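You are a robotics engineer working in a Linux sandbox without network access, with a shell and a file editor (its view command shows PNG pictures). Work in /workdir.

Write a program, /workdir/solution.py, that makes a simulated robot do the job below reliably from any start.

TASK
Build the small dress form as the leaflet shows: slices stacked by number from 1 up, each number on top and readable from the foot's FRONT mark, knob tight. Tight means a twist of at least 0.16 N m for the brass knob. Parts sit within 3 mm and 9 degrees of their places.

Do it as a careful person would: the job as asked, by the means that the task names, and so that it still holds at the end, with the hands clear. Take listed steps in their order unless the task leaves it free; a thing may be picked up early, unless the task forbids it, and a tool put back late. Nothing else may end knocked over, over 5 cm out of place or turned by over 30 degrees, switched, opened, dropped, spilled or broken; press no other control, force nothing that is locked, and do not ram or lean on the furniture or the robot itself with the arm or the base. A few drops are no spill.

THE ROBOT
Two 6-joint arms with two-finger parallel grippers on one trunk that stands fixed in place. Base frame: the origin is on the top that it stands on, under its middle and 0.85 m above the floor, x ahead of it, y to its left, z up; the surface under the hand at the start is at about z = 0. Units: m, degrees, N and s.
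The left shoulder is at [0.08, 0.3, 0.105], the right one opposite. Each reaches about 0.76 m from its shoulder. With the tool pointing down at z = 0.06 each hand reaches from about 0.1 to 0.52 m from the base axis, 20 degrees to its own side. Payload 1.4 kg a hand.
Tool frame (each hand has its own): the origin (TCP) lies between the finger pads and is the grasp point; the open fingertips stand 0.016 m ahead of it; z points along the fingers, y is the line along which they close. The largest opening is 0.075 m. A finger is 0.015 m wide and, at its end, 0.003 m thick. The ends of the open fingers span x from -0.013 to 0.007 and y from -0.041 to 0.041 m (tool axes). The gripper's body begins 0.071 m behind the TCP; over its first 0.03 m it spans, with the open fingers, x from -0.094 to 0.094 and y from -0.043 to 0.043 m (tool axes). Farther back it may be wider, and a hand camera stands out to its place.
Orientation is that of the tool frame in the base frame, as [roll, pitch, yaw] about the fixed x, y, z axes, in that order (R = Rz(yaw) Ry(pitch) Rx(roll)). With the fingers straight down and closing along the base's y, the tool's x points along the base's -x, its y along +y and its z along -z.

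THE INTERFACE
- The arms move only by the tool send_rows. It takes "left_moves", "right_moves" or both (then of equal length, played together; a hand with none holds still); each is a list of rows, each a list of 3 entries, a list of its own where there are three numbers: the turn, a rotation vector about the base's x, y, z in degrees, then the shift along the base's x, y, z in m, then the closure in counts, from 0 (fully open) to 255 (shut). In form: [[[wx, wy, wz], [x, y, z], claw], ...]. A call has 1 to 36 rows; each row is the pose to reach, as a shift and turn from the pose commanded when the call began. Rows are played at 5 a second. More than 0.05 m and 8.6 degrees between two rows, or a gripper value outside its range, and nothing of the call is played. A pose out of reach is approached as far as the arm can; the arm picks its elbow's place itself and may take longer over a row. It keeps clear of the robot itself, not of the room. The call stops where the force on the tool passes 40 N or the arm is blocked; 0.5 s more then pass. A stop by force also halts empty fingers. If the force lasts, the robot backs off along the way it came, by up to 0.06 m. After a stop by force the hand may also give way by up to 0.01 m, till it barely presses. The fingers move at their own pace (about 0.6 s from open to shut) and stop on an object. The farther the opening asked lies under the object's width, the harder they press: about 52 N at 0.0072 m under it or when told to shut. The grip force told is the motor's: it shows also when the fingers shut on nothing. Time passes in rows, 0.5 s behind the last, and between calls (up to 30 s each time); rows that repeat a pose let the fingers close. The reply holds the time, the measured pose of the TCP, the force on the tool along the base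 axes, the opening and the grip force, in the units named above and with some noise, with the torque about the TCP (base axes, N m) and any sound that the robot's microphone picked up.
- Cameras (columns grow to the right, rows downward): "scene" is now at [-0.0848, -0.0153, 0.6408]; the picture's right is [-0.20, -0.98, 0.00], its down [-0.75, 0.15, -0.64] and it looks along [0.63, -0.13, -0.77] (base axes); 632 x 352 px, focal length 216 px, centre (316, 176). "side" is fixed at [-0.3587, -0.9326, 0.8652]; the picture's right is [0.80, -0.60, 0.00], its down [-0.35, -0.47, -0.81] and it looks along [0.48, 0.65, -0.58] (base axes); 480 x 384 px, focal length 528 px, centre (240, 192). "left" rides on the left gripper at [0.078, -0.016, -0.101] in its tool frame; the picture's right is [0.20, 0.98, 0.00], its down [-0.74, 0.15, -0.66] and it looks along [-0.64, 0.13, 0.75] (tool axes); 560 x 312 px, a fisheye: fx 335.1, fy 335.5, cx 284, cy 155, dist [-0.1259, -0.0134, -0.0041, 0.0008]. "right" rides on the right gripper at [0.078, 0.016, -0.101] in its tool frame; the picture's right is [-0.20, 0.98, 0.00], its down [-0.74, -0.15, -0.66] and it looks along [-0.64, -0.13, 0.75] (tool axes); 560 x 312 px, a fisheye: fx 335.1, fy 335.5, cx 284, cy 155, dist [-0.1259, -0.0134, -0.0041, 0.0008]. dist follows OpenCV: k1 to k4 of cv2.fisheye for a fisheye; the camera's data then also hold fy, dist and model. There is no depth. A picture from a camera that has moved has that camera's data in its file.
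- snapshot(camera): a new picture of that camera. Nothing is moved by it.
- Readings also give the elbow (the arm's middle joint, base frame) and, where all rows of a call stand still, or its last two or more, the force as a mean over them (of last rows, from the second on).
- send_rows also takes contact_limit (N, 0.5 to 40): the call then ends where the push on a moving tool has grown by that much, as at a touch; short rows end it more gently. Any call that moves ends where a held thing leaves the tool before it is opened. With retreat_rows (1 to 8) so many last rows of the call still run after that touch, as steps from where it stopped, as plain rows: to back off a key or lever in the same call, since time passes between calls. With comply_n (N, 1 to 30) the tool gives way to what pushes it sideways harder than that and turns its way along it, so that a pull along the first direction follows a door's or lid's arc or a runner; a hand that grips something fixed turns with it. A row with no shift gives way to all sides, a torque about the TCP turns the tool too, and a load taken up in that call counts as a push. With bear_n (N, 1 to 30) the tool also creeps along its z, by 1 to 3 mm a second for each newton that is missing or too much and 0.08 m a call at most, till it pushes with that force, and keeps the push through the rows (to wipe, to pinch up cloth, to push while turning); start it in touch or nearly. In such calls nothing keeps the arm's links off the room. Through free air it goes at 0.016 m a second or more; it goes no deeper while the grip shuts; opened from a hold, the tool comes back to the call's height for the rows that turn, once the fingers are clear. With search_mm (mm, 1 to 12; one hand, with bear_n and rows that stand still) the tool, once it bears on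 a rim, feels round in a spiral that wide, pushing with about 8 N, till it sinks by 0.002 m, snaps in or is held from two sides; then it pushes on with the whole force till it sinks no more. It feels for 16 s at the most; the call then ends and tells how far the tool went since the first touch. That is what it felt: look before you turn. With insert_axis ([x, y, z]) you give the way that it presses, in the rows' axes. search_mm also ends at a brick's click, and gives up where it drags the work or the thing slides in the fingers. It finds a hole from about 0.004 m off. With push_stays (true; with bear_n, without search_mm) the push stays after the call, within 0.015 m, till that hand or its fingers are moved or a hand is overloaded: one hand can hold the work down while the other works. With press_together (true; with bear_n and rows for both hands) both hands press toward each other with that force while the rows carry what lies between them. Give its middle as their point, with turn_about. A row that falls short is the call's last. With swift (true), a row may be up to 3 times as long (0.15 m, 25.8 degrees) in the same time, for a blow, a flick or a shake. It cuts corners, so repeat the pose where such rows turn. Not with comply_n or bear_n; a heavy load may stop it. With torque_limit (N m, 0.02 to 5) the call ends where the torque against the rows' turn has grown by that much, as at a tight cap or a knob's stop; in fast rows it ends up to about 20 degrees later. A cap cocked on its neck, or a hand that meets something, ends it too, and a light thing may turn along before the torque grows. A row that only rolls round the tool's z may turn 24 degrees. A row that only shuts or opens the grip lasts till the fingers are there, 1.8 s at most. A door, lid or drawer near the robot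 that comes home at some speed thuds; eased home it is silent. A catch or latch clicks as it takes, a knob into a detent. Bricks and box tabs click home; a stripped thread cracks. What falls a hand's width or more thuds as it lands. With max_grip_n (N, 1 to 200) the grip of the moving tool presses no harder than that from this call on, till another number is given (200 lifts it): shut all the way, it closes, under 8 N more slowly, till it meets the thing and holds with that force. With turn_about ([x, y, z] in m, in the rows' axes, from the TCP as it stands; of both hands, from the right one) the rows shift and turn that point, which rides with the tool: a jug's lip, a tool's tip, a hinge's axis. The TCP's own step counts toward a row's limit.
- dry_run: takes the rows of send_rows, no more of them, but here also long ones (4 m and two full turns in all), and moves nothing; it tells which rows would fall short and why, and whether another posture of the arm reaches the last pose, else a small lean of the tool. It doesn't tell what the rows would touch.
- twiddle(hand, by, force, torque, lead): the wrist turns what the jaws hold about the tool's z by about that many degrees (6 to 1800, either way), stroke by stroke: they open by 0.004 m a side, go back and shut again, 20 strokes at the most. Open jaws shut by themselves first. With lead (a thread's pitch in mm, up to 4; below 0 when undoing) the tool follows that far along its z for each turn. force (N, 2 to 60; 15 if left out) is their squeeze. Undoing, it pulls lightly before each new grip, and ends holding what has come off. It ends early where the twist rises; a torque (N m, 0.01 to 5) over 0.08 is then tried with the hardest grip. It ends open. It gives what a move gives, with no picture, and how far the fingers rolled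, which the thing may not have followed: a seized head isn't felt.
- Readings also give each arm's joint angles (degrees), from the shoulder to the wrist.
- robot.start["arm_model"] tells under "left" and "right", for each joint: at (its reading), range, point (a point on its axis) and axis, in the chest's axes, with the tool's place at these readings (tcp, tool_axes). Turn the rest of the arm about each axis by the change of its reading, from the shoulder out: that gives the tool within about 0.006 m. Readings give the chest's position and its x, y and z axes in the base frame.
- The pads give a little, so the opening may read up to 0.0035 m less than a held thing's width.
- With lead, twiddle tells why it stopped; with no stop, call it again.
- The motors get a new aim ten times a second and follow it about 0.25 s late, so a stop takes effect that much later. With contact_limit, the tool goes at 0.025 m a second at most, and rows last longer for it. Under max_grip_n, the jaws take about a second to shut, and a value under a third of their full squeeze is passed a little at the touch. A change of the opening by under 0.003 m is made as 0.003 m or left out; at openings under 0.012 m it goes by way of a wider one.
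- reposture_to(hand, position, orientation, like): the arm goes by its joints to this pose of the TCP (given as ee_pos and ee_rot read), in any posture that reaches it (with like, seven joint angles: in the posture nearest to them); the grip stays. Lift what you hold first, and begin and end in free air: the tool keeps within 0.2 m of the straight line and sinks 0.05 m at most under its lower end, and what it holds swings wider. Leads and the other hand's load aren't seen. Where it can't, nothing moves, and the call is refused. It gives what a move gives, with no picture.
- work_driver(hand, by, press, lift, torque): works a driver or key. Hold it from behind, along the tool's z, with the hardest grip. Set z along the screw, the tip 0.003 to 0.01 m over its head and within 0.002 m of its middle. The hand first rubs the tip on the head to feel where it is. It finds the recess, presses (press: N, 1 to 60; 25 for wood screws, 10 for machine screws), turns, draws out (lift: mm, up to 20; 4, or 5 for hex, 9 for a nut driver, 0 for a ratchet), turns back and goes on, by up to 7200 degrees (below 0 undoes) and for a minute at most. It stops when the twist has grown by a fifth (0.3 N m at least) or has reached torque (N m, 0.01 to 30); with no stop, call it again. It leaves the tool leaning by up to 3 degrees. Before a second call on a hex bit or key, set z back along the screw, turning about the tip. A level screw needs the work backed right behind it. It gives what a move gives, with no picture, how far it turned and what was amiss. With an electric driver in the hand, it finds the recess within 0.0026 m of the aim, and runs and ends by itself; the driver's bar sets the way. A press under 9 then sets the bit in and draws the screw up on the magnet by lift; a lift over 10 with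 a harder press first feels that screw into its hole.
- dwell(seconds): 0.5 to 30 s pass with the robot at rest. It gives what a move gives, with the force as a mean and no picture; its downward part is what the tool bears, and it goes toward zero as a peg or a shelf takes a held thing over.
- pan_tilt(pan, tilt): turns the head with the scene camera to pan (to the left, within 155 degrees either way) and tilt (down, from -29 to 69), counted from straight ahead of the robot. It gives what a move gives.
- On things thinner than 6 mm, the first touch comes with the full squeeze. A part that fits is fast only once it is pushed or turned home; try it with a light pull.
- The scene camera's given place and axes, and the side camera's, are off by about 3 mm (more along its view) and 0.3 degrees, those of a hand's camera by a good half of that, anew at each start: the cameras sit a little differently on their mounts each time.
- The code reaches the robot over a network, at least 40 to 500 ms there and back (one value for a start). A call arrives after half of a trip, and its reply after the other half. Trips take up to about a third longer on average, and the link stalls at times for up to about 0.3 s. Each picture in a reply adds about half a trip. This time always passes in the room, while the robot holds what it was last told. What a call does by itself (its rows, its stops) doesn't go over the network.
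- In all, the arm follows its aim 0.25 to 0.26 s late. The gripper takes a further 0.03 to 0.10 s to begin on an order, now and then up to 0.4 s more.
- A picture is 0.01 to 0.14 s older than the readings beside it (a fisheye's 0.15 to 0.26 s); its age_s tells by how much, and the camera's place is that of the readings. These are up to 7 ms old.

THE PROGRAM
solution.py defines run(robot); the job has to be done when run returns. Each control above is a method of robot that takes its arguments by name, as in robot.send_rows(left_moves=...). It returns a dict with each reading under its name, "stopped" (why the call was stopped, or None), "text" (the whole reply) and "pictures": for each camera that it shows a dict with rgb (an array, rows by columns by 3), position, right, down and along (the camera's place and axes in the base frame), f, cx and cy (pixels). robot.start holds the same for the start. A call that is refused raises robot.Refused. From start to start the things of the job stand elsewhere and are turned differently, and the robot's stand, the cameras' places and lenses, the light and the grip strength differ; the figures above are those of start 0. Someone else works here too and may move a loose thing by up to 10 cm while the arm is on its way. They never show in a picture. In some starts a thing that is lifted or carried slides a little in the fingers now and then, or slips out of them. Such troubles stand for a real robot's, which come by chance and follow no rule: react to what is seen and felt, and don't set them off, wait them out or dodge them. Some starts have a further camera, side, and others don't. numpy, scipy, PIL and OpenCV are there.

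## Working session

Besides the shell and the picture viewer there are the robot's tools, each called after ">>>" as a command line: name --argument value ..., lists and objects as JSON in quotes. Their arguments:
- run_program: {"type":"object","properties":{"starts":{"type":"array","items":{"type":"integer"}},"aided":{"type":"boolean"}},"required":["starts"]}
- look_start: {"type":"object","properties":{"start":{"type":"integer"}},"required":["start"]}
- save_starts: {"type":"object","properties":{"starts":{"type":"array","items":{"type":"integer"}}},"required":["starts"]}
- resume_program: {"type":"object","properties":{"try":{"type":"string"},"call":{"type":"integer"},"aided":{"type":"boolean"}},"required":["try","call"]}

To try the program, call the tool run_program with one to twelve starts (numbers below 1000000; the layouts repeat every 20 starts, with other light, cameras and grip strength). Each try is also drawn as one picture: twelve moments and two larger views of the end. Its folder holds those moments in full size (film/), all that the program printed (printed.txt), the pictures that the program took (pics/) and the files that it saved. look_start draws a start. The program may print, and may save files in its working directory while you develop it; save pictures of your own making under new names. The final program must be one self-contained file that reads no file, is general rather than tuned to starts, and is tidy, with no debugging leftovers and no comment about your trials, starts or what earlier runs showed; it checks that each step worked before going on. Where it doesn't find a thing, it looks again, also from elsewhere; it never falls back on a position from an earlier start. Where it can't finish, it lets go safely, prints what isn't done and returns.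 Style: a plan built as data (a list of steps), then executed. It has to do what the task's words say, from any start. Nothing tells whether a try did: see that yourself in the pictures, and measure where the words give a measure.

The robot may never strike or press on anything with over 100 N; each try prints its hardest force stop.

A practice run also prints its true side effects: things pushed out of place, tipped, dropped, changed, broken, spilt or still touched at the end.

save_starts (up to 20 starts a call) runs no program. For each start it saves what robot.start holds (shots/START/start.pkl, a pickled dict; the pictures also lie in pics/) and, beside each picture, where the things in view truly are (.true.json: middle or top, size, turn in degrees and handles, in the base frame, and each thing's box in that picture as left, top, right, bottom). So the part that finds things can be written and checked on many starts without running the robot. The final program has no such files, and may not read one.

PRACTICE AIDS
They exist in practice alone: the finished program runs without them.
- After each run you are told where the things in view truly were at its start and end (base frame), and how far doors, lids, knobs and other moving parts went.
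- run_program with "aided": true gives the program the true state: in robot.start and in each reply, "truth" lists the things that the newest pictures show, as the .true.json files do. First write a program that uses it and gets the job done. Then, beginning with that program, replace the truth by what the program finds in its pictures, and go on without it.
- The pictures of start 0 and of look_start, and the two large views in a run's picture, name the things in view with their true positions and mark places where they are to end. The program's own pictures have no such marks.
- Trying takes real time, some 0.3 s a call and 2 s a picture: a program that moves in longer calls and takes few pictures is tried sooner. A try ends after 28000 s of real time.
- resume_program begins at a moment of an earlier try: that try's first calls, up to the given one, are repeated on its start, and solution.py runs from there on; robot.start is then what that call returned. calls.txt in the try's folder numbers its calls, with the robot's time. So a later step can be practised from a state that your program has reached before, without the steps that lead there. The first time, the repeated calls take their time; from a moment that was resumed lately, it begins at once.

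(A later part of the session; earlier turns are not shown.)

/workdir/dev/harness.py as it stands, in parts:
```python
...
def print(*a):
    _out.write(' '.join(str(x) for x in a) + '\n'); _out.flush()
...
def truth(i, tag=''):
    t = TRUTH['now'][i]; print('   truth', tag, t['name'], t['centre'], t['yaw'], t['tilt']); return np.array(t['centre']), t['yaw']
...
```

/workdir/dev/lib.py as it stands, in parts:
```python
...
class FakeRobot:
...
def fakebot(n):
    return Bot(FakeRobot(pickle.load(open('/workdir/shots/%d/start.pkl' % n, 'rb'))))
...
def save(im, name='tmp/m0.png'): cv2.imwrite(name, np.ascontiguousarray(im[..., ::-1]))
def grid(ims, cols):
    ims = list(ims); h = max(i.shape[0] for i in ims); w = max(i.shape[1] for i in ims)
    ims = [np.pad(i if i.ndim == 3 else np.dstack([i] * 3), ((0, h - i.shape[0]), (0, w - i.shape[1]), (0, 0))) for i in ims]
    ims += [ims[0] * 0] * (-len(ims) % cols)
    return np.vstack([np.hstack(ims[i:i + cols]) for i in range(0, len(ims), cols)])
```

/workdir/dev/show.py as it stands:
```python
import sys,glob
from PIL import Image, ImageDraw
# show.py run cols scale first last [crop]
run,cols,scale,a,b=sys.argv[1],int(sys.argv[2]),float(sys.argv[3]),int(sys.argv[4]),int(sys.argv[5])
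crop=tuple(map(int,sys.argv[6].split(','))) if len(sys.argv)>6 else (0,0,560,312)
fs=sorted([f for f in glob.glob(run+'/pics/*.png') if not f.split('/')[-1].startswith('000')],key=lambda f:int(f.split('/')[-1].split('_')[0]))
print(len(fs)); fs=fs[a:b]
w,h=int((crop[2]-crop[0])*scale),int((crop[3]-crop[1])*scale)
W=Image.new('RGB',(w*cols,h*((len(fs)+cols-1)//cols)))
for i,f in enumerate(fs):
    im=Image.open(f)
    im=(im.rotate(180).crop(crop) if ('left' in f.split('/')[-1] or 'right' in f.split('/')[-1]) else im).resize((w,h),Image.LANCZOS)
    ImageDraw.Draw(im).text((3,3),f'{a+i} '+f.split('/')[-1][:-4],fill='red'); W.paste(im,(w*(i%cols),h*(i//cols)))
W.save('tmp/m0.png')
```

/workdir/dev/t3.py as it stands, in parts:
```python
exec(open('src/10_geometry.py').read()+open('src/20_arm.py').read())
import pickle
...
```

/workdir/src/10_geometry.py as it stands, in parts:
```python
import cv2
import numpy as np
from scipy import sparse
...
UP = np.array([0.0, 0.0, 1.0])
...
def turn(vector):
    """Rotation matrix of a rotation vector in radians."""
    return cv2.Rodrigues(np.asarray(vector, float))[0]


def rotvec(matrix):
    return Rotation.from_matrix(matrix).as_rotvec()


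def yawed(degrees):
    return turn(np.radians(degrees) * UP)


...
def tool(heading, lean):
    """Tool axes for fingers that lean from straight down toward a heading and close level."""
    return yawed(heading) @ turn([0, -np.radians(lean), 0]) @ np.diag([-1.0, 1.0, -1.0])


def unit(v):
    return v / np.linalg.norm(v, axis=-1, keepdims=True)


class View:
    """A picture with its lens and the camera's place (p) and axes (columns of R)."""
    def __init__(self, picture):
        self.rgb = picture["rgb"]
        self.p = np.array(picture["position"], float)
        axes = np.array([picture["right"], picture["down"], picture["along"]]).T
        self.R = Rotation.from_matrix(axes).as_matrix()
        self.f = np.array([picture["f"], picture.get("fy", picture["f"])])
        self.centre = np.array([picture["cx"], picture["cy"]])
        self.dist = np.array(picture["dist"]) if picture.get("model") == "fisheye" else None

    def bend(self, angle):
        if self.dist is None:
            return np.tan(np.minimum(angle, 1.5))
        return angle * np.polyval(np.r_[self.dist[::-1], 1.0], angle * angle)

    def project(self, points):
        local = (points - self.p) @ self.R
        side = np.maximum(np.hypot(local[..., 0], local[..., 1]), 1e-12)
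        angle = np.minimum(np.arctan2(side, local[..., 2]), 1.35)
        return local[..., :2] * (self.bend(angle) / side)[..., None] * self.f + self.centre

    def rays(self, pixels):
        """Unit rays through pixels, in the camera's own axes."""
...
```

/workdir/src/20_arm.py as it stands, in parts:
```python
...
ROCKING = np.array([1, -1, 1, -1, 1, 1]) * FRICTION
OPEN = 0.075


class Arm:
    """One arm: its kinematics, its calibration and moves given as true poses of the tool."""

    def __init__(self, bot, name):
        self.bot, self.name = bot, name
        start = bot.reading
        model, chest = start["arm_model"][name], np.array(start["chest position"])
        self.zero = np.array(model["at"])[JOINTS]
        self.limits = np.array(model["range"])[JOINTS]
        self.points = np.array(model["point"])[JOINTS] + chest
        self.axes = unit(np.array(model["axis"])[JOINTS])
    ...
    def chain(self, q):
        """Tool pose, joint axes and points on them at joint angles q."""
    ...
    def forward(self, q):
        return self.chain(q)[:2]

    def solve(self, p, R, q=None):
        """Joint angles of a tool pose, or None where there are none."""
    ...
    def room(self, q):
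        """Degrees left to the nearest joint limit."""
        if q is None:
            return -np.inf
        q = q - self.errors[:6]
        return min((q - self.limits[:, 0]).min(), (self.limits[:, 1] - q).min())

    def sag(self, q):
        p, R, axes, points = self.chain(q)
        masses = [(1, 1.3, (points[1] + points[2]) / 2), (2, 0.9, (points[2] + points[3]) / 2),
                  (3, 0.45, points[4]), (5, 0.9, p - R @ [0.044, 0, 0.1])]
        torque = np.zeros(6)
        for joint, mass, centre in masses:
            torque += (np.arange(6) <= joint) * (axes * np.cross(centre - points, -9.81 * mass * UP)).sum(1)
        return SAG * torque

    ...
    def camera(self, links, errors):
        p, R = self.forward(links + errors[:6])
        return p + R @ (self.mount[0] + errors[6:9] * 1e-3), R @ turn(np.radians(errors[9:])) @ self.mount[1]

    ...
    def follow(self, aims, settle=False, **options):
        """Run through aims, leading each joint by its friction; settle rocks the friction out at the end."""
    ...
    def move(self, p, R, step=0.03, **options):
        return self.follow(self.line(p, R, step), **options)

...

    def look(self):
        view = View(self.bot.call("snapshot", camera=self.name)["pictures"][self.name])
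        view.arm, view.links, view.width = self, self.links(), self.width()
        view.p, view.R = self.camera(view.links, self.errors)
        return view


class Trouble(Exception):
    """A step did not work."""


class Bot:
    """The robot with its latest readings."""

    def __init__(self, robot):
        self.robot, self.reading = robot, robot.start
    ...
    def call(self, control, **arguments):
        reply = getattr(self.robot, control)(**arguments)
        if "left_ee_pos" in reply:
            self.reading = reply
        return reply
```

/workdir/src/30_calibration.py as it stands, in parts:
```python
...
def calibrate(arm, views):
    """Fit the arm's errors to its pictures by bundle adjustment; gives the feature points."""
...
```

View /workdir/tmp/m0.png

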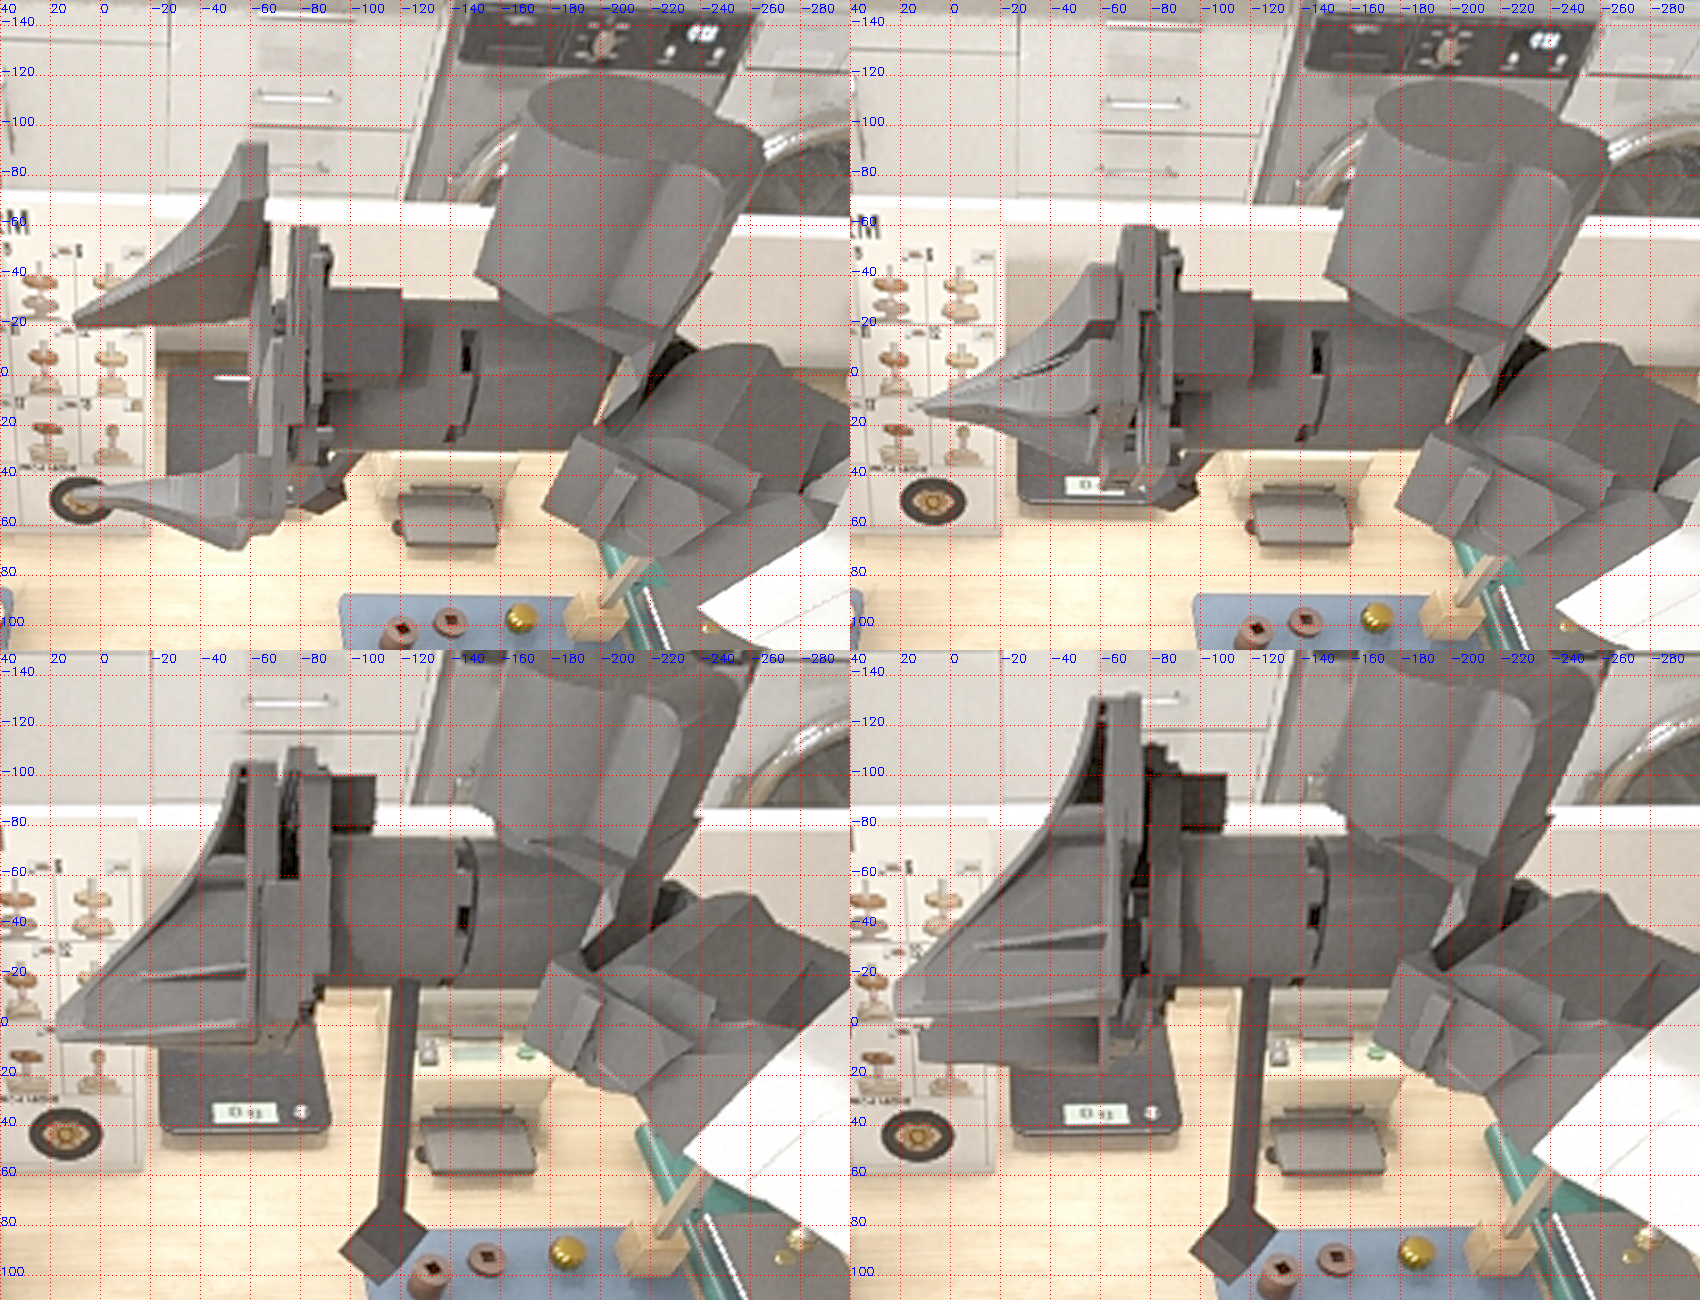

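```bash
cd /workdir && python3 - <<'EOF'
s=open('src/20_arm.py').read()
s=s.replace('''OPEN = 0.075
''','''OPEN = 0.075

# Balls (x, y, z, radius) that cover the hand, in tool axes; a finger's y counts from its pad.
FINGER = np.array([[0, 2, 10, 6], [-3, 4, -3, 8], [-6, 6, -18, 11], [-20, 6, -22, 10], [-8, 10, -38, 14],
                   [-32, 10, -40, 14], [-10, 14, -58, 17], [-42, 14, -58, 17], [-75, 14, -60, 16]]) * 1e-3
PALM = np.array([[-15, -22, -82, 23], [-15, 22, -82, 23], [-72, -22, -84, 23], [-72, 22, -84, 23],
                 [-44, 0, -110, 34], [-44, 0, -145, 34], [-44, 0, -180, 34],
                 [15, 8, -120, 14], [50, 13, -117, 14], [88, 18, -112, 18]]) * 1e-3
''')
s=s.replace('''    def sag(self, q):''','''    def balls(self, q, width=OPEN):
        """Balls (x, y, z, radius) that cover the hand and the arm."""
        p, R, axes, points = self.chain(q)
        finger = FINGER + [0, width / 2, 0, 0]
        hand = np.vstack([finger, finger * [1, -1, 1, 1], PALM * [1, -self.side, 1, 1]])
        forearm = np.linspace(points[2], points[3], 6)
        links = np.vstack([points[4] - 0.02 * axes[4], forearm, np.linspace(points[2], points[1], 6)[1:4]])
        return np.vstack([np.c_[p + hand[:, :3] @ R.T, hand[:, 3]], np.c_[links, np.full(len(links), 0.052)]])

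    def sag(self, q):''')
open('src/20_arm.py','w').write(s)
EOF
cat > dev/collect.py <<'EOF'
def clearance(arm, q, other, spine):
    B = arm.balls(q); c, r = B[:, :3], B[:, 3]
    d = [(c[:, 2] - r - 0.05).min(), (np.maximum(np.hypot(*(c[:, :2] - spine[:2]).T) - 0.02, c[:, 2] - 0.30) - r).min(),
         (np.linalg.norm(c[:, None] - other[None, :, :3], axis=2) - r[:, None] - other[None, :, 3]).min() - 0.02,
         (np.hypot(c[:, 0], c[:, 1]) - 0.06 - r).min(),
         (np.maximum(np.minimum(0.50 - c[:, 0], np.maximum(c[:, 1] + 0.46, np.minimum(0.26 - c[:, 0], c[:, 2] - 0.15))), c[:, 2] - 0.36) - r).min()]
    return min(d)
def plan_views(arm, other, spine, count, rng, q0):
    out = []; s = arm.side
    while len(out) < count:
        kind = len(out) % 4
        target = np.array([rng.uniform(.22, .40), s * rng.uniform(.18, .41), 0.02]) if kind < 3 else np.array([rng.uniform(.27, .42), rng.uniform(-.04, .04), .02])
        R = tool(rng.uniform(-120, 120), rng.uniform(-35, 20))
        way = R @ unit(np.array([-.078, 0, .2])); p = target - way * rng.uniform(.17, .27) - R @ arm.mount[0]
        q = arm.solve(p, R)
        if arm.room(q) < 6 or p[2] < .075: continue
        if min(clearance(arm, q0 + (q - q0) * t, other, spine) for t in np.linspace(.05, 1, 20)) < 0.02: continue
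        out.append(q); q0 = q
    return out
def glide(arm, q, **kw):
    n = int(np.abs(q - arm.aim).max() / 6) + 2
    arm.follow([arm.aim + (q - arm.aim) * t for t in np.linspace(0, 1, n)[1:]], **kw)
@guarded
def run(robot):
    b = Bot(robot); L, R = b.left, b.right; rng = np.random.default_rng(1); spine, _ = truth(1)
    for a in (L, R): a.move(np.array([0.27, 0.28 * a.side, 0.15]), tool(0, 5)); a.home = a.aim
    for a, o in ((R, L), (L, R)):
        Q = plan_views(a, o.balls(o.aim), spine, 36, rng, a.aim)
        for q in Q: glide(a, q); a.look()
        for q in Q[::-1]:
            if min(clearance(a, a.aim + (a.home - a.aim) * t, o.balls(o.aim), spine) for t in np.linspace(.05, 1, 20)) > .02: break
            glide(a, q)
        glide(a, a.home)
EOF
cat src/10_geometry.py src/20_arm.py dev/harness.py dev/collect.py > solution.py
cat > dev/t8.py <<'EOF'
from lib import *
guarded=lambda f:f
exec(open('dev/collect.py').read())
b=fakebot(7); rng=np.random.default_rng(1); sp=np.array([.39,-.427,0])
for a in (b.left,b.right): a.aim=a.solve(np.array([0.27,0.28*a.side,0.15]),tool(0,5)); 
for a,o in((b.right,b.left),(b.left,b.right)):
    print(clearance(a,a.aim,o.balls(o.aim),sp))
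    Q=np.array(plan_views(a,o.balls(o.aim),sp,36,rng,a.aim)); print(Q.min(0),Q.max(0),Q.std(0))
EOF
time python3 dev/t8.py
```

```text
0.0720375420839445
[ -4.99 -37.23  59.15  55.05  74.69 -95.33] [ 63.36  32.05 127.77  80.53 124.53 100.47] [18.93 17.18 18.16  6.36 11.56 58.1 ]
0.08403785803427281
[-44.13 -41.77  71.26  57.95  57.84 -97.64] [ 64.58  24.57 130.78  81.42 111.25 107.63] [28.32 15.35 14.95  7.08 11.81 64.73]
real	0m2.201s
user	0m2.218s
sys	0m0.117s
```

>>> run_program --starts '[13,10,7,16]' --aided true

```text
start 13: the program ran to its end; ended at 354 s after 151 calls; force stops 0; side effects: none; picture: runs/008_start13/film.png
truly, at the start (base frame, m): dress form foot middle [0.274, -0.029, 0.018], turned -84.0 degrees; square spine middle [0.39, -0.427, 0.142], turned -90.0 degrees; thick column middle [0.364, -0.231, 0.023], turned 23.0 degrees; oval hem plate middle [0.305, -0.347, 0.013], turned -90.0 degrees; plywood slice middle [0.305, 0.289, 0.014], turned -90.0 degrees; plywood slice middle [0.222, -0.414, 0.014], turned -90.0 degrees; plywood slice middle [0.388, 0.38, 0.014], turned -90.0 degrees; plywood slice middle [0.222, 0.187, 0.014], turned -90.0 degrees; plywood slice middle [0.222, -0.317, 0.014], turned -90.0 degrees; plywood slice middle [0.222, 0.276, 0.014], turned -90.0 degrees; plywood slice middle [0.305, 0.389, 0.014], turned -90.0 degrees; plywood slice middle [0.305, 0.185, 0.014], turned -90.0 degrees; plywood slice middle [0.222, -0.225, 0.014], turned -90.0 degrees; plywood slice middle [0.388, 0.189, 0.014], turned -90.0 degrees; plywood slice middle [0.305, -0.234, 0.014], turned -90.0 degrees; plywood slice middle [0.222, 0.374, 0.014], turned -90.0 degrees
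truly, at the end (base frame, m): dress form foot middle [0.274, -0.029, 0.018], turned -84.0 degrees; square spine middle [0.39, -0.427, 0.142], turned -90.0 degrees; thick column middle [0.364, -0.231, 0.023], turned 23.0 degrees; oval hem plate middle [0.305, -0.347, 0.013], turned -90.0 degrees; plywood slice middle [0.305, 0.289, 0.014], turned -90.0 degrees; plywood slice middle [0.222, -0.414, 0.014], turned -90.0 degrees; plywood slice middle [0.388, 0.38, 0.014], turned -90.0 degrees; plywood slice middle [0.222, 0.187, 0.014], turned -90.0 degrees; plywood slice middle [0.222, -0.317, 0.014], turned -90.0 degrees; plywood slice middle [0.222, 0.276, 0.014], turned -90.0 degrees; plywood slice middle [0.305, 0.389, 0.014], turned -90.0 degrees; plywood slice middle [0.305, 0.185, 0.014], turned -90.0 degrees; plywood slice middle [0.222, -0.225, 0.014], turned -90.0 degrees; plywood slice middle [0.388, 0.189, 0.014], turned -90.0 degrees; plywood slice middle [0.305, -0.234, 0.014], turned -90.0 degrees; plywood slice middle [0.222, 0.374, 0.014], turned -90.0 degrees

start 10: the program ran to its end; ended at 334 s after 151 calls; force stops 0; side effects: none; picture: runs/008_start10/film.png
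truly, at the start (base frame, m): dress form foot middle [0.285, -0.02, 0.018], turned -90.0 degrees; square spine middle [0.39, -0.427, 0.142], turned -90.0 degrees; thick column middle [0.39, -0.222, 0.023], turned -90.0 degrees; oval hem plate middle [0.305, -0.347, 0.013], turned -90.0 degrees; plywood slice middle [0.305, 0.289, 0.014], turned -90.0 degrees; plywood slice middle [0.222, -0.414, 0.014], turned -90.0 degrees; plywood slice middle [0.388, 0.38, 0.014], turned -90.0 degrees; plywood slice middle [0.222, 0.187, 0.014], turned -90.0 degrees; plywood slice middle [0.222, -0.317, 0.014], turned -90.0 degrees; plywood slice middle [0.222, 0.276, 0.014], turned -90.0 degrees; plywood slice middle [0.305, 0.389, 0.014], turned -90.0 degrees; plywood slice middle [0.305, 0.185, 0.014], turned -90.0 degrees; plywood slice middle [0.222, -0.225, 0.014], turned -90.0 degrees; plywood slice middle [0.388, 0.189, 0.014], turned -90.0 degrees; plywood slice middle [0.305, -0.234, 0.014], turned -90.0 degrees; plywood slice middle [0.222, 0.374, 0.014], turned -90.0 degrees
truly, at the end (base frame, m): dress form foot middle [0.285, -0.02, 0.018], turned -90.0 degrees; square spine middle [0.39, -0.427, 0.142], turned -90.0 degrees; thick column middle [0.39, -0.222, 0.023], turned -90.0 degrees; oval hem plate middle [0.305, -0.347, 0.013], turned -90.0 degrees; plywood slice middle [0.305, 0.289, 0.014], turned -90.0 degrees; plywood slice middle [0.222, -0.414, 0.014], turned -90.0 degrees; plywood slice middle [0.388, 0.38, 0.014], turned -90.0 degrees; plywood slice middle [0.222, 0.187, 0.014], turned -90.0 degrees; plywood slice middle [0.222, -0.317, 0.014], turned -90.0 degrees; plywood slice middle [0.222, 0.276, 0.014], turned -90.0 degrees; plywood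 slice middle [0.305, 0.389, 0.014], turned -90.0 degrees; plywood slice middle [0.305, 0.185, 0.014], turned -90.0 degrees; plywood slice middle [0.222, -0.225, 0.014], turned -90.0 degrees; plywood slice middle [0.388, 0.189, 0.014], turned -90.0 degrees; plywood slice middle [0.305, -0.234, 0.014], turned -90.0 degrees; plywood slice middle [0.222, 0.374, 0.014], turned -90.0 degrees

start 7: the program ran to its end; ended at 330 s after 151 calls; force stops 0; side effects: none; picture: runs/008_start7/film.png
truly, at the start (base frame, m): dress form foot middle [0.272, -0.024, 0.018], turned -88.0 degrees; square spine middle [0.39, -0.427, 0.142], turned -90.0 degrees; thick column middle [0.438, -0.447, 0.02], turned 25.0 degrees; oval hem plate middle [0.305, -0.347, 0.013], turned -90.0 degrees; plywood slice middle [0.305, 0.289, 0.014], turned -90.0 degrees; plywood slice middle [0.222, -0.414, 0.014], turned -90.0 degrees; plywood slice middle [0.388, 0.38, 0.014], turned -90.0 degrees; plywood slice middle [0.222, 0.187, 0.014], turned -90.0 degrees; plywood slice middle [0.222, -0.317, 0.014], turned -90.0 degrees; plywood slice middle [0.222, 0.276, 0.014], turned -90.0 degrees; plywood slice middle [0.305, 0.389, 0.014], turned -90.0 degrees; plywood slice middle [0.305, 0.185, 0.014], turned -90.0 degrees; plywood slice middle [0.222, -0.225, 0.014], turned -90.0 degrees; plywood slice middle [0.388, 0.189, 0.014], turned -90.0 degrees; plywood slice middle [0.305, -0.234, 0.014], turned -90.0 degrees; plywood slice middle [0.222, 0.374, 0.014], turned -90.0 degrees
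truly, at the end (base frame, m): dress form foot middle [0.272, -0.024, 0.018], turned -88.0 degrees; square spine middle [0.39, -0.427, 0.142], turned -90.0 degrees; thick column middle [0.438, -0.447, 0.02], turned 25.0 degrees; oval hem plate middle [0.305, -0.347, 0.013], turned -90.0 degrees; plywood slice middle [0.305, 0.289, 0.014], turned -90.0 degrees; plywood slice middle [0.222, -0.414, 0.014], turned -90.0 degrees; plywood slice middle [0.388, 0.38, 0.014], turned -90.0 degrees; plywood slice middle [0.247, 0.204, 0.014], turned -86.0 degrees; plywood slice middle [0.222, -0.317, 0.014], turned -90.0 degrees; plywood slice middle [0.222, 0.276, 0.014], turned -90.0 degrees; plywood slice middle [0.305, 0.389, 0.014], turned -90.0 degrees; plywood slice middle [0.305, 0.185, 0.014], turned -90.0 degrees; plywood slice middle [0.222, -0.225, 0.014], turned -90.0 degrees; plywood slice middle [0.388, 0.189, 0.014], turned -90.0 degrees; plywood slice middle [0.305, -0.234, 0.014], turned -90.0 degrees; plywood slice middle [0.222, 0.374, 0.014], turned -90.0 degrees

start 16: the program ran to its end; ended at 341 s after 151 calls; force stops 0; side effects: none; picture: runs/008_start16/film.png
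truly, at the start (base frame, m): dress form foot middle [0.276, -0.037, 0.018], turned -91.0 degrees; square spine middle [0.39, -0.427, 0.142], turned -90.0 degrees; thick column middle [0.346, -0.452, 0.023], turned 12.0 degrees; oval hem plate middle [0.305, -0.347, 0.013], turned -90.0 degrees; plywood slice middle [0.305, 0.289, 0.014], turned -90.0 degrees; plywood slice middle [0.222, -0.414, 0.014], turned -90.0 degrees; plywood slice middle [0.4, 0.38, 0.014], turned -10.0 degrees; plywood slice middle [0.222, 0.187, 0.014], turned -90.0 degrees; plywood slice middle [0.202, -0.325, 0.014], turned 0.0 degrees; plywood slice middle [0.222, 0.276, 0.014], turned -90.0 degrees; plywood slice middle [0.305, 0.389, 0.014], turned -90.0 degrees; plywood slice middle [0.305, 0.185, 0.014], turned -90.0 degrees; plywood slice middle [0.222, -0.225, 0.014], turned -90.0 degrees; plywood slice middle [0.388, 0.189, 0.014], turned -90.0 degrees; plywood slice middle [0.305, -0.234, 0.014], turned -90.0 degrees; plywood slice middle [0.212, 0.355, 0.014], turned 160.0 degrees
truly, at the end (base frame, m): dress form foot middle [0.276, -0.037, 0.018], turned -91.0 degrees; square spine middle [0.39, -0.427, 0.142], turned -90.0 degrees; thick column middle [0.346, -0.452, 0.023], turned 12.0 degrees; oval hem plate middle [0.305, -0.347, 0.013], turned -90.0 degrees; plywood slice middle [0.305, 0.289, 0.014], turned -90.0 degrees; plywood slice middle [0.222, -0.414, 0.014], turned -90.0 degrees; plywood slice middle [0.4, 0.38, 0.014], turned -10.0 degrees; plywood slice middle [0.222, 0.187, 0.014], turned -90.0 degrees; plywood slice middle [0.202, -0.325, 0.014], turned 0.0 degrees; plywood slice middle [0.222, 0.276, 0.014], turned -90.0 degrees; plywood slice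 middle [0.305, 0.389, 0.014], turned -90.0 degrees; plywood slice middle [0.305, 0.185, 0.014], turned -90.0 degrees; plywood slice middle [0.222, -0.225, 0.014], turned -90.0 degrees; plywood slice middle [0.388, 0.189, 0.014], turned -90.0 degrees; plywood slice middle [0.305, -0.234, 0.014], turned -90.0 degrees; plywood slice middle [0.212, 0.355, 0.014], turned 160.0 degrees
```

```bash
cd /workdir; cat runs/008_start*/out.txt | grep -v truth | head; python3 dev/show.py runs/008_start7 5 0.68 0 30
```

```text
72
```

View /workdir/tmp/m0.png

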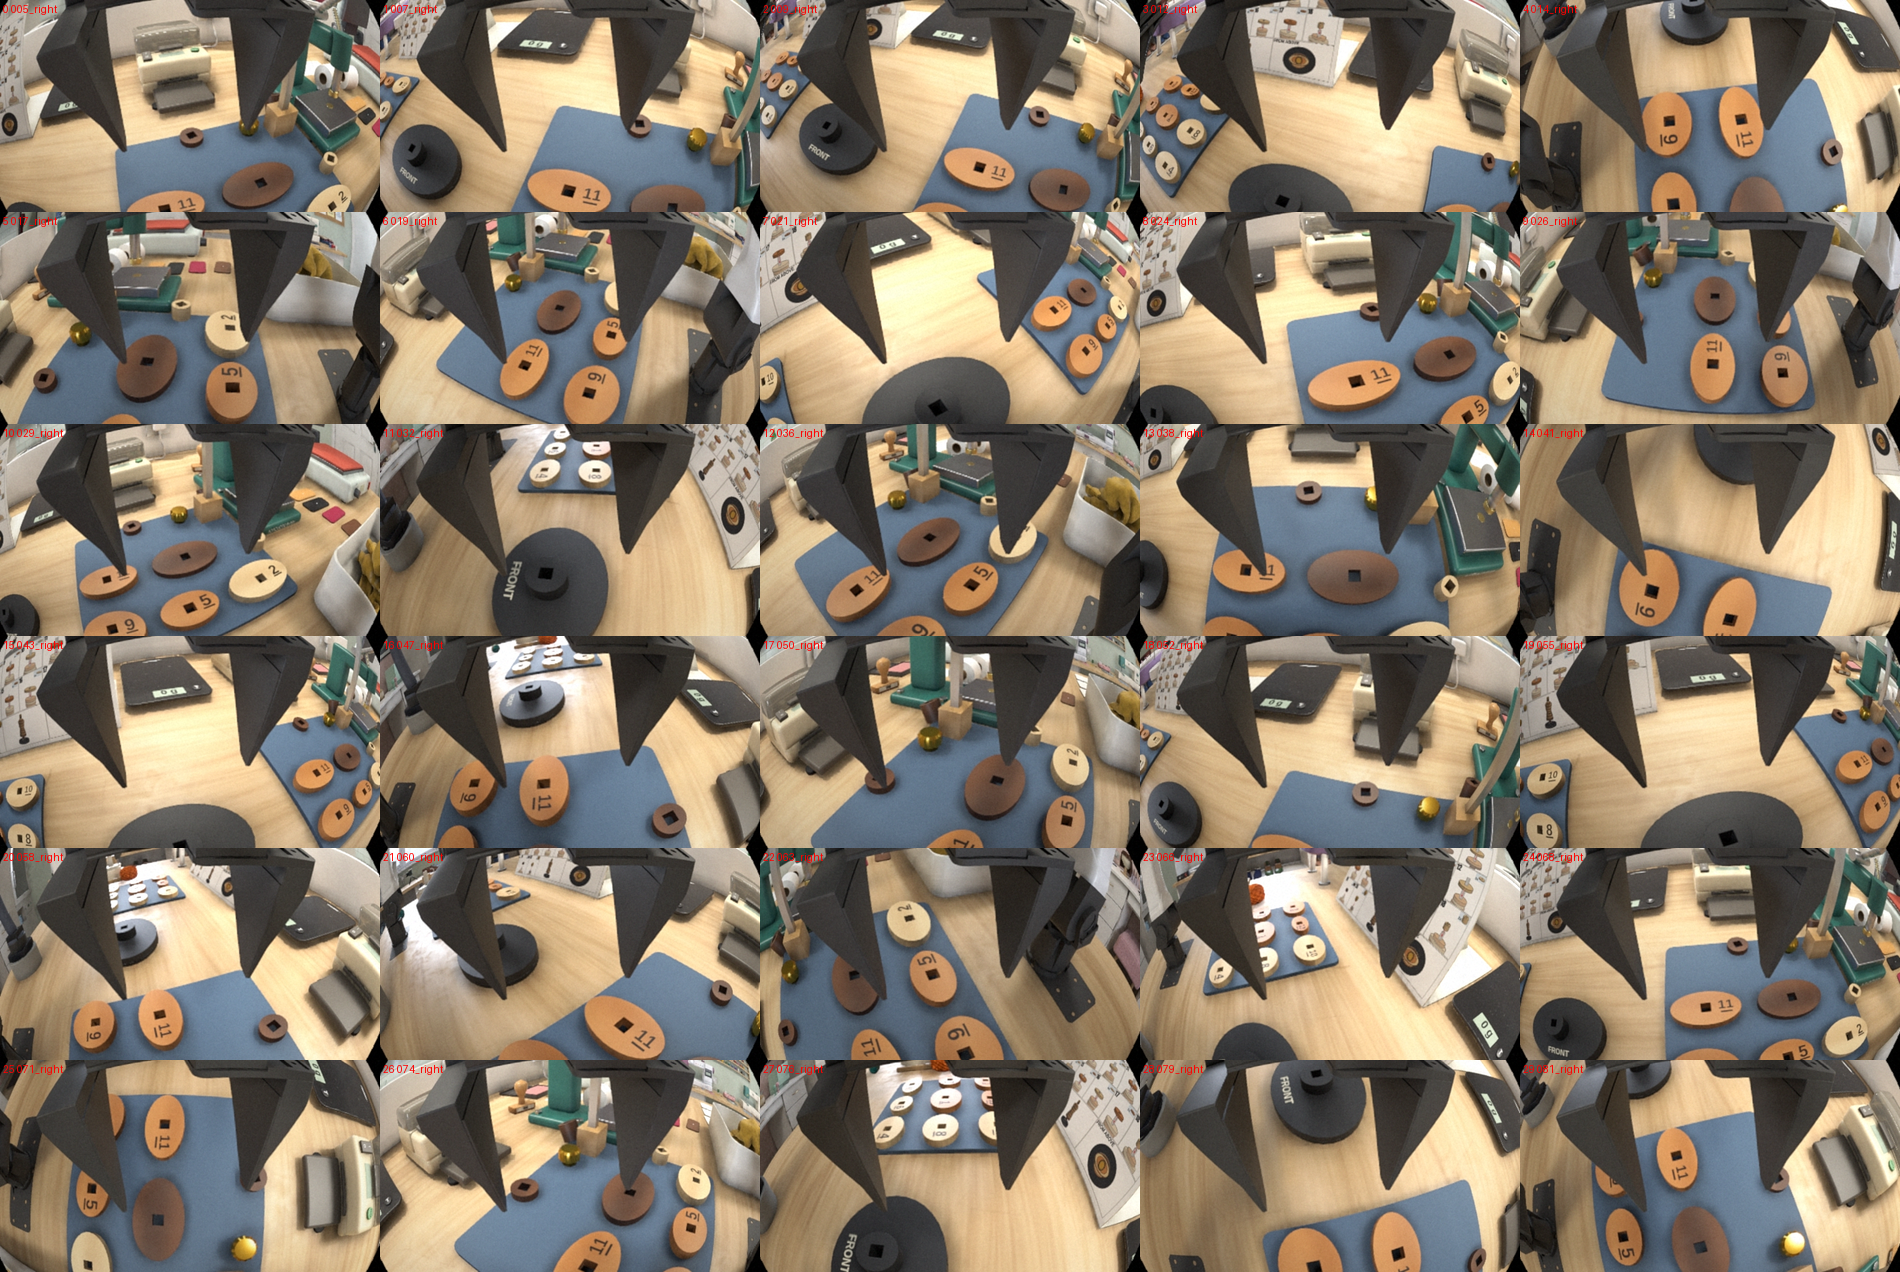

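```bash
cd /workdir && cat > src/40_fitting.py <<'EOF'
# ---------------------------------------------------------------- fitting shapes to edges

HOLE = 0.0130


class Thing:
    """An oval or round disc with a square hole; p is the middle of its top, its x the long axis."""

    def __init__(self, name, length, width, height, tint=None):
        self.name, self.tint = name, tint
        self.size = np.array([length, width, height], float)
        self.p, self.R, self.hole = None, np.eye(3), HOLE

    def changed(self, step):
        """A copy shifted, turned and resized by the ten numbers of step."""
        other = copy.copy(self)
        other.p, other.R = self.p + step[:3], turn(step[3:6]) @ self.R
        other.size, other.hole = self.size + step[6:9], self.hole + step[9]
        return other

    def outline(self, eye):
        """Points on the edges, the edges' directions there, and which of them face the eye."""
        angle = np.linspace(0, 2 * np.pi, 40, endpoint=False)
        a, b, height = self.size * [0.5, 0.5, 1]
        rim = np.c_[a * np.cos(angle), b * np.sin(angle), 0 * angle]
        along = np.c_[-a * np.sin(angle), b * np.cos(angle), 0 * angle]
        local = (eye - self.p) @ self.R
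        facing = (unit(np.cross(along, UP)) * unit(local - rim)).sum(1)
        side = np.c_[np.full(4, 0.5), np.linspace(-0.3, 0.3, 4), np.zeros(4)] * self.hole
        quarters = [yawed(90 * i) for i in range(4)]
        points = [rim, rim - height * UP] + [side @ quarter.T for quarter in quarters]
        ways = [along, along] + [np.tile(quarter[:, 1], (4, 1)) for quarter in quarters]
        shown = [(facing < 0) | (local[2] > 0), facing > 0.15, np.full(16, local[2] > 0.2 * np.linalg.norm(local))]
        return self.p + np.vstack(points) @ self.R.T, unit(np.vstack(ways)) @ self.R.T, np.concatenate(shown)


def edge_near(view, pixels, normals, reach):
    """Offset along each normal of the clearest edge within reach pixels, and its contrast."""
    offsets = np.arange(-reach - 1.5, reach + 1.6, 0.5)
    lines = pixels[:, None] + offsets[:, None] * normals[:, None]
    aside = normals[:, None, ::-1] * [1, -1]
    profile = sum(view.sample(lines + shift * aside) for shift in (-1, 0, 1)) / 3
    contrast = np.linalg.norm(profile[:, 4:] - profile[:, :-4], axis=2)
    offsets = offsets[2:-2]
    peak = (contrast[:, 1:-1] >= contrast[:, :-2]) & (contrast[:, 1:-1] >= contrast[:, 2:])
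    best = (peak * np.sqrt(contrast[:, 1:-1]) * np.exp(-0.5 * (offsets[1:-1] / reach) ** 2)).argmax(1) + 1
    before, at, after = (contrast[np.arange(len(best)), best + i] for i in (-1, 0, 1))
    fine = 0.25 * (after - before) / np.maximum(2 * at - before - after, 1e-6)
    return offsets[best] + np.clip(fine, -0.25, 0.25), at * peak.any(1)


def fit(thing, views, spread, reaches=(6, 4, 3, 2, 2)):
    """Move a thing onto its edges in the views. spread says how far each of its numbers may change.

    Gives the fitted copy; its support is the share of its visible outline that lies on an edge.
    """
    spread = np.asarray(spread, float)
    free, total = np.flatnonzero(spread), np.zeros(len(spread))
    fitted = thing.changed(total)
    for reach in reaches:
        nudged = [thing.changed(total + 1e-5 * np.eye(len(spread))[i]) for i in free]
        slopes, misses, contrasts = [], [], []
        for view in views:
            points, ways, shown = fitted.outline(view.p)
            shown &= view.sees(points)
            if shown.sum() < 8:
                continue
            pixels = view.project(points[shown])
            normals = unit(view.project(points[shown] + 1e-4 * ways[shown]) - pixels)[:, ::-1] * [1, -1]
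            miss, contrast = edge_near(view, pixels, normals, reach)
            moved = np.array([view.project(other.outline(view.p)[0][shown]) for other in nudged])
            slopes.append(((moved - pixels) * normals).sum(2).T / 1e-5)
            misses.append(miss)
            contrasts.append(contrast)
        if not misses:
            fitted.support, fitted.count = 0.0, 0
            return fitted
        slope, miss, contrast = np.vstack(slopes), np.concatenate(misses), np.concatenate(contrasts)
        step = np.zeros(len(free))
        for scale in reach * np.array([1, 0.5, 0.3, 0.2]):
            weight = np.minimum(contrast / 25, 1) / (1 + ((miss - slope @ step) / scale) ** 2) / 0.5 ** 2
            step = np.linalg.solve(slope.T @ (weight[:, None] * slope) + np.diag(spread[free] ** -2),
                                   slope.T @ (weight * miss) - total[free] / spread[free] ** 2)
        total[free] += step
        fitted = thing.changed(total)
    fitted.support = np.mean((np.abs(miss - slope @ step) < 0.9) & (contrast > 8))
    fitted.count = len(miss)
    return fitted
EOF
python3 - <<'EOF'
s=open('src/10_geometry.py').read()
s=s.replace("import cv2\n","import copy\n\nimport cv2\n")
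s=s.replace('''        self.dist = np.array(picture["dist"]) if picture.get("model") == "fisheye" else None
''','''        self.dist = np.array(picture["dist"]) if picture.get("model") == "fisheye" else None
        self.free = np.ones(self.rgb.shape[:2], np.uint8)

    def sample(self, pixels):
        """Colours at a two-dimensional array of pixel places."""
        return cv2.remap(self.rgb, pixels.astype(np.float32), None, cv2.INTER_LINEAR).astype(np.float32)

    def sees(self, points):
        """Which points lie in the picture and not behind the hand's own fingers."""
        column, row = np.moveaxis(np.round(self.project(points)).astype(int), -1, 0)
        height, width = self.free.shape
        inside = (column > 3) & (column < width - 4) & (row > 3) & (row < height - 4)
        return inside & (self.free[row * inside, column * inside] > 0)
''')
open('src/10_geometry.py','w').write(s)
s=open('src/20_arm.py').read()
s=s.replace('''    def look(self):
        view = View(self.bot.call("snapshot", camera=self.name)["pictures"][self.name])
        view.arm, view.links, view.width = self, self.links(), self.width()
        view.p, view.R = self.camera(view.links, self.errors)
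        return view
''','''    def look(self):
        view = View(self.bot.call("snapshot", camera=self.name)["pictures"][self.name])
        return self.placed(view, self.links(), self.width())

    def placed(self, view, links, width):
        """A view of this hand's camera with its calibrated place and the fingers masked."""
        view.links, (view.p, view.R) = links, self.camera(links, self.errors)
        p, R = self.forward(links + self.errors[:6])
        finger = FINGER_HULL + [0, width / 2, 0]
        for corners in (finger, finger * [1, -1, 1], PALM_HULL):
            corners = np.linspace(corners[:, None], corners[None], 5).reshape(-1, 3)
            cv2.fillConvexPoly(view.free, cv2.convexHull(view.project(p + corners @ R.T).astype(np.int32)), 0)
        view.free = cv2.erode(view.free, np.ones((9, 9)))
        return view
''')
s=s.replace('''

class Arm:''','''FINGER_HULL = np.array([[6, 0, 16], [6, 3, 16], [-7, 0, 16], [-7, 3, 16], [7, 0, -60], [7, 29, -52], [7, 29, -62],
                        [-60, 0, -45], [-60, 24, -48], [-90, 0, -60], [-90, 24, -60]]) * 1e-3
PALM_HULL = np.array([[8, -50, -60], [8, 50, -60], [8, -50, -95], [8, 50, -95], [-90, -50, -60], [-90, 50, -60]]) * 1e-3


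class Arm:''',1)
open('src/20_arm.py','w').write(s)
EOF
cat >> dev/lib.py <<'EOF'
from PIL import Image
def load(run, errors=None):
    """bot, list of views (with .name, .call, .truth) of a run made with the harness"""
    L = pickle.load(open(run + '/log.pkl', 'rb')); b = Bot(FakeRobot(L[0][1]))
    fs = sorted([f for f in glob.glob(run + '/pics/*.png') if not os.path.basename(f).startswith('000') and 'scene' not in f], key=lambda f: int(os.path.basename(f).split('_')[0]))
    V = []; tr = L[0][1].get('truth')
    for e in L[1:]:
        if e[0] == 'call': tr = e[3].get('truth', tr)
        if e[0] == 'view':
            f = fs[len(V)]; assert e[2] in f
            a = getattr(b, e[2]); a.errors = e[3]['errors'] if errors is None else errors[e[2]]
            v = View(dict(L[0][1]['pictures'][e[2]], rgb=np.array(Image.open(f).convert('RGB'))))
            a.placed(v, e[3]['links'], e[3]['width']); v.name, v.call, v.truth, v.width, v.file = e[2], e[1], tr, e[3]['width'], f
            V.append(v)
    return b, V
def draw(v, things=(), scale=2, mask=True):
    im = cv2.resize(v.rgb, None, fx=scale, fy=scale, interpolation=cv2.INTER_CUBIC)
    if mask:
        cs = cv2.findContours(cv2.resize(v.free, None, fx=scale, fy=scale, interpolation=0), cv2.RETR_LIST, 1)[0]; cv2.drawContours(im, cs, -1, (255, 255, 0), 1)
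    for t in things:
        P, _, s = t.outline(v.p); s = s & v.sees(P)
        for u in (v.project(P[s]) + .5) * scale - .5: cv2.circle(im, tuple((u * 8).round().astype(int).tolist()), 8, (0, 255, 0), -1, cv2.LINE_AA, 3)
    return im[::-1, ::-1] if v.dist is not None else im
EOF
cat > dev/t9.py <<'EOF'
from lib import *
b,V=load('runs/008_start13')
print(V[0].truth[3:5])
for a in (b.right,b.left):
    W=[v for v in V if v.name==a.name]; X=calibrate(a,W); print(a.errors,len(X))
W=[v for v in V if v.name=='right']
T=[]
for t in b.robot.start['truth'][3:]:
    if t['centre'][1]>0: continue
    th=Thing('s',*t['size']); th.p=np.array(t['centre'])+UP*t['size'][2]/2; th.R=yawed(t['yaw'])
    f=fit(th,W,[.01,.01,.01,0,0,.1,0,0,0,0],(14,10,8,6,4)); f=fit(f,W,[.01,.01,.01,.1,.1,.1,.01,.01,.01,.01]); T.append(f)
    print(th.p*1e3,(f.p-th.p)*1e3,np.degrees(rotvec(f.R@th.R.T)),th.size*1e3,f.size*1e3,f.hole*1e3,f.support,f.count)
save(grid([draw(W[i],T,1.6) for i in (4,9,13,25)],2))
EOF
sed -i 's/im = cv2.resize(v.rgb, None/im = cv2.resize(v.rgb, None/' dev/lib.py; time python3 dev/t9.py
```

```text
[{'name': 'oval hem plate', 'centre': [0.305, -0.347, 0.013], 'size': [0.096, 0.059, 0.009], 'yaw': -90.0, 'tilt': 0, 'foot_top_z': [0.008, 0.017]}, {'name': 'plywood slice', 'centre': [0.305, 0.289, 0.014], 'size': [0.09, 0.058, 0.012], 'yaw': -90.0, 'tilt': 0, 'foot_top_z': [0.008, 0.02]}]
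[ 0.15  0.47 -0.3   0.33  0.86 -0.12 -1.07 -0.33 -1.19 -0.04 -0.2   0.  ] 427
[-0.1  -0.14  0.33  3.48 -0.73 -4.52 -1.02  1.24  0.11  0.12 -0.21  0.02] 683
[ 305.  -347.    17.5] [-3.59 -1.61 -1.39] [-0.22  1.38 -0.08] [96. 59.  9.] [95.33 58.59  8.38] 12.445487569198129 0.9866962305986696 1353
[ 222. -414.   20.] [-3.77 -1.49  1.28] [-0.4   0.99 -0.43] [87. 56. 12.] [86.26 55.87 11.26] 11.477889511180273 0.8767123287671232 730
[ 222. -317.   20.] [-3.39 -1.84  1.07] [-0.17  1.46 -0.04] [69. 46. 12.] [68.77 45.77 11.17] 12.364375834494146 0.985838779956427 918
[ 222. -225.   20.] [-3.23 -1.5   0.83] [-0.48  1.36 -0.01] [78. 58. 12.] [77.65 57.86 11.21] 12.36615786621044 0.8564760793465578 857
[ 305. -234.   20.] [-3.22 -1.66 -1.01] [-0.14  1.27 -0.15] [86. 48. 12.] [85.62 47.83 11.35] 12.348674078257961 0.9882659713168188 1534
real	0m17.161s
user	0m25.351s
sys	0m0.893s
```

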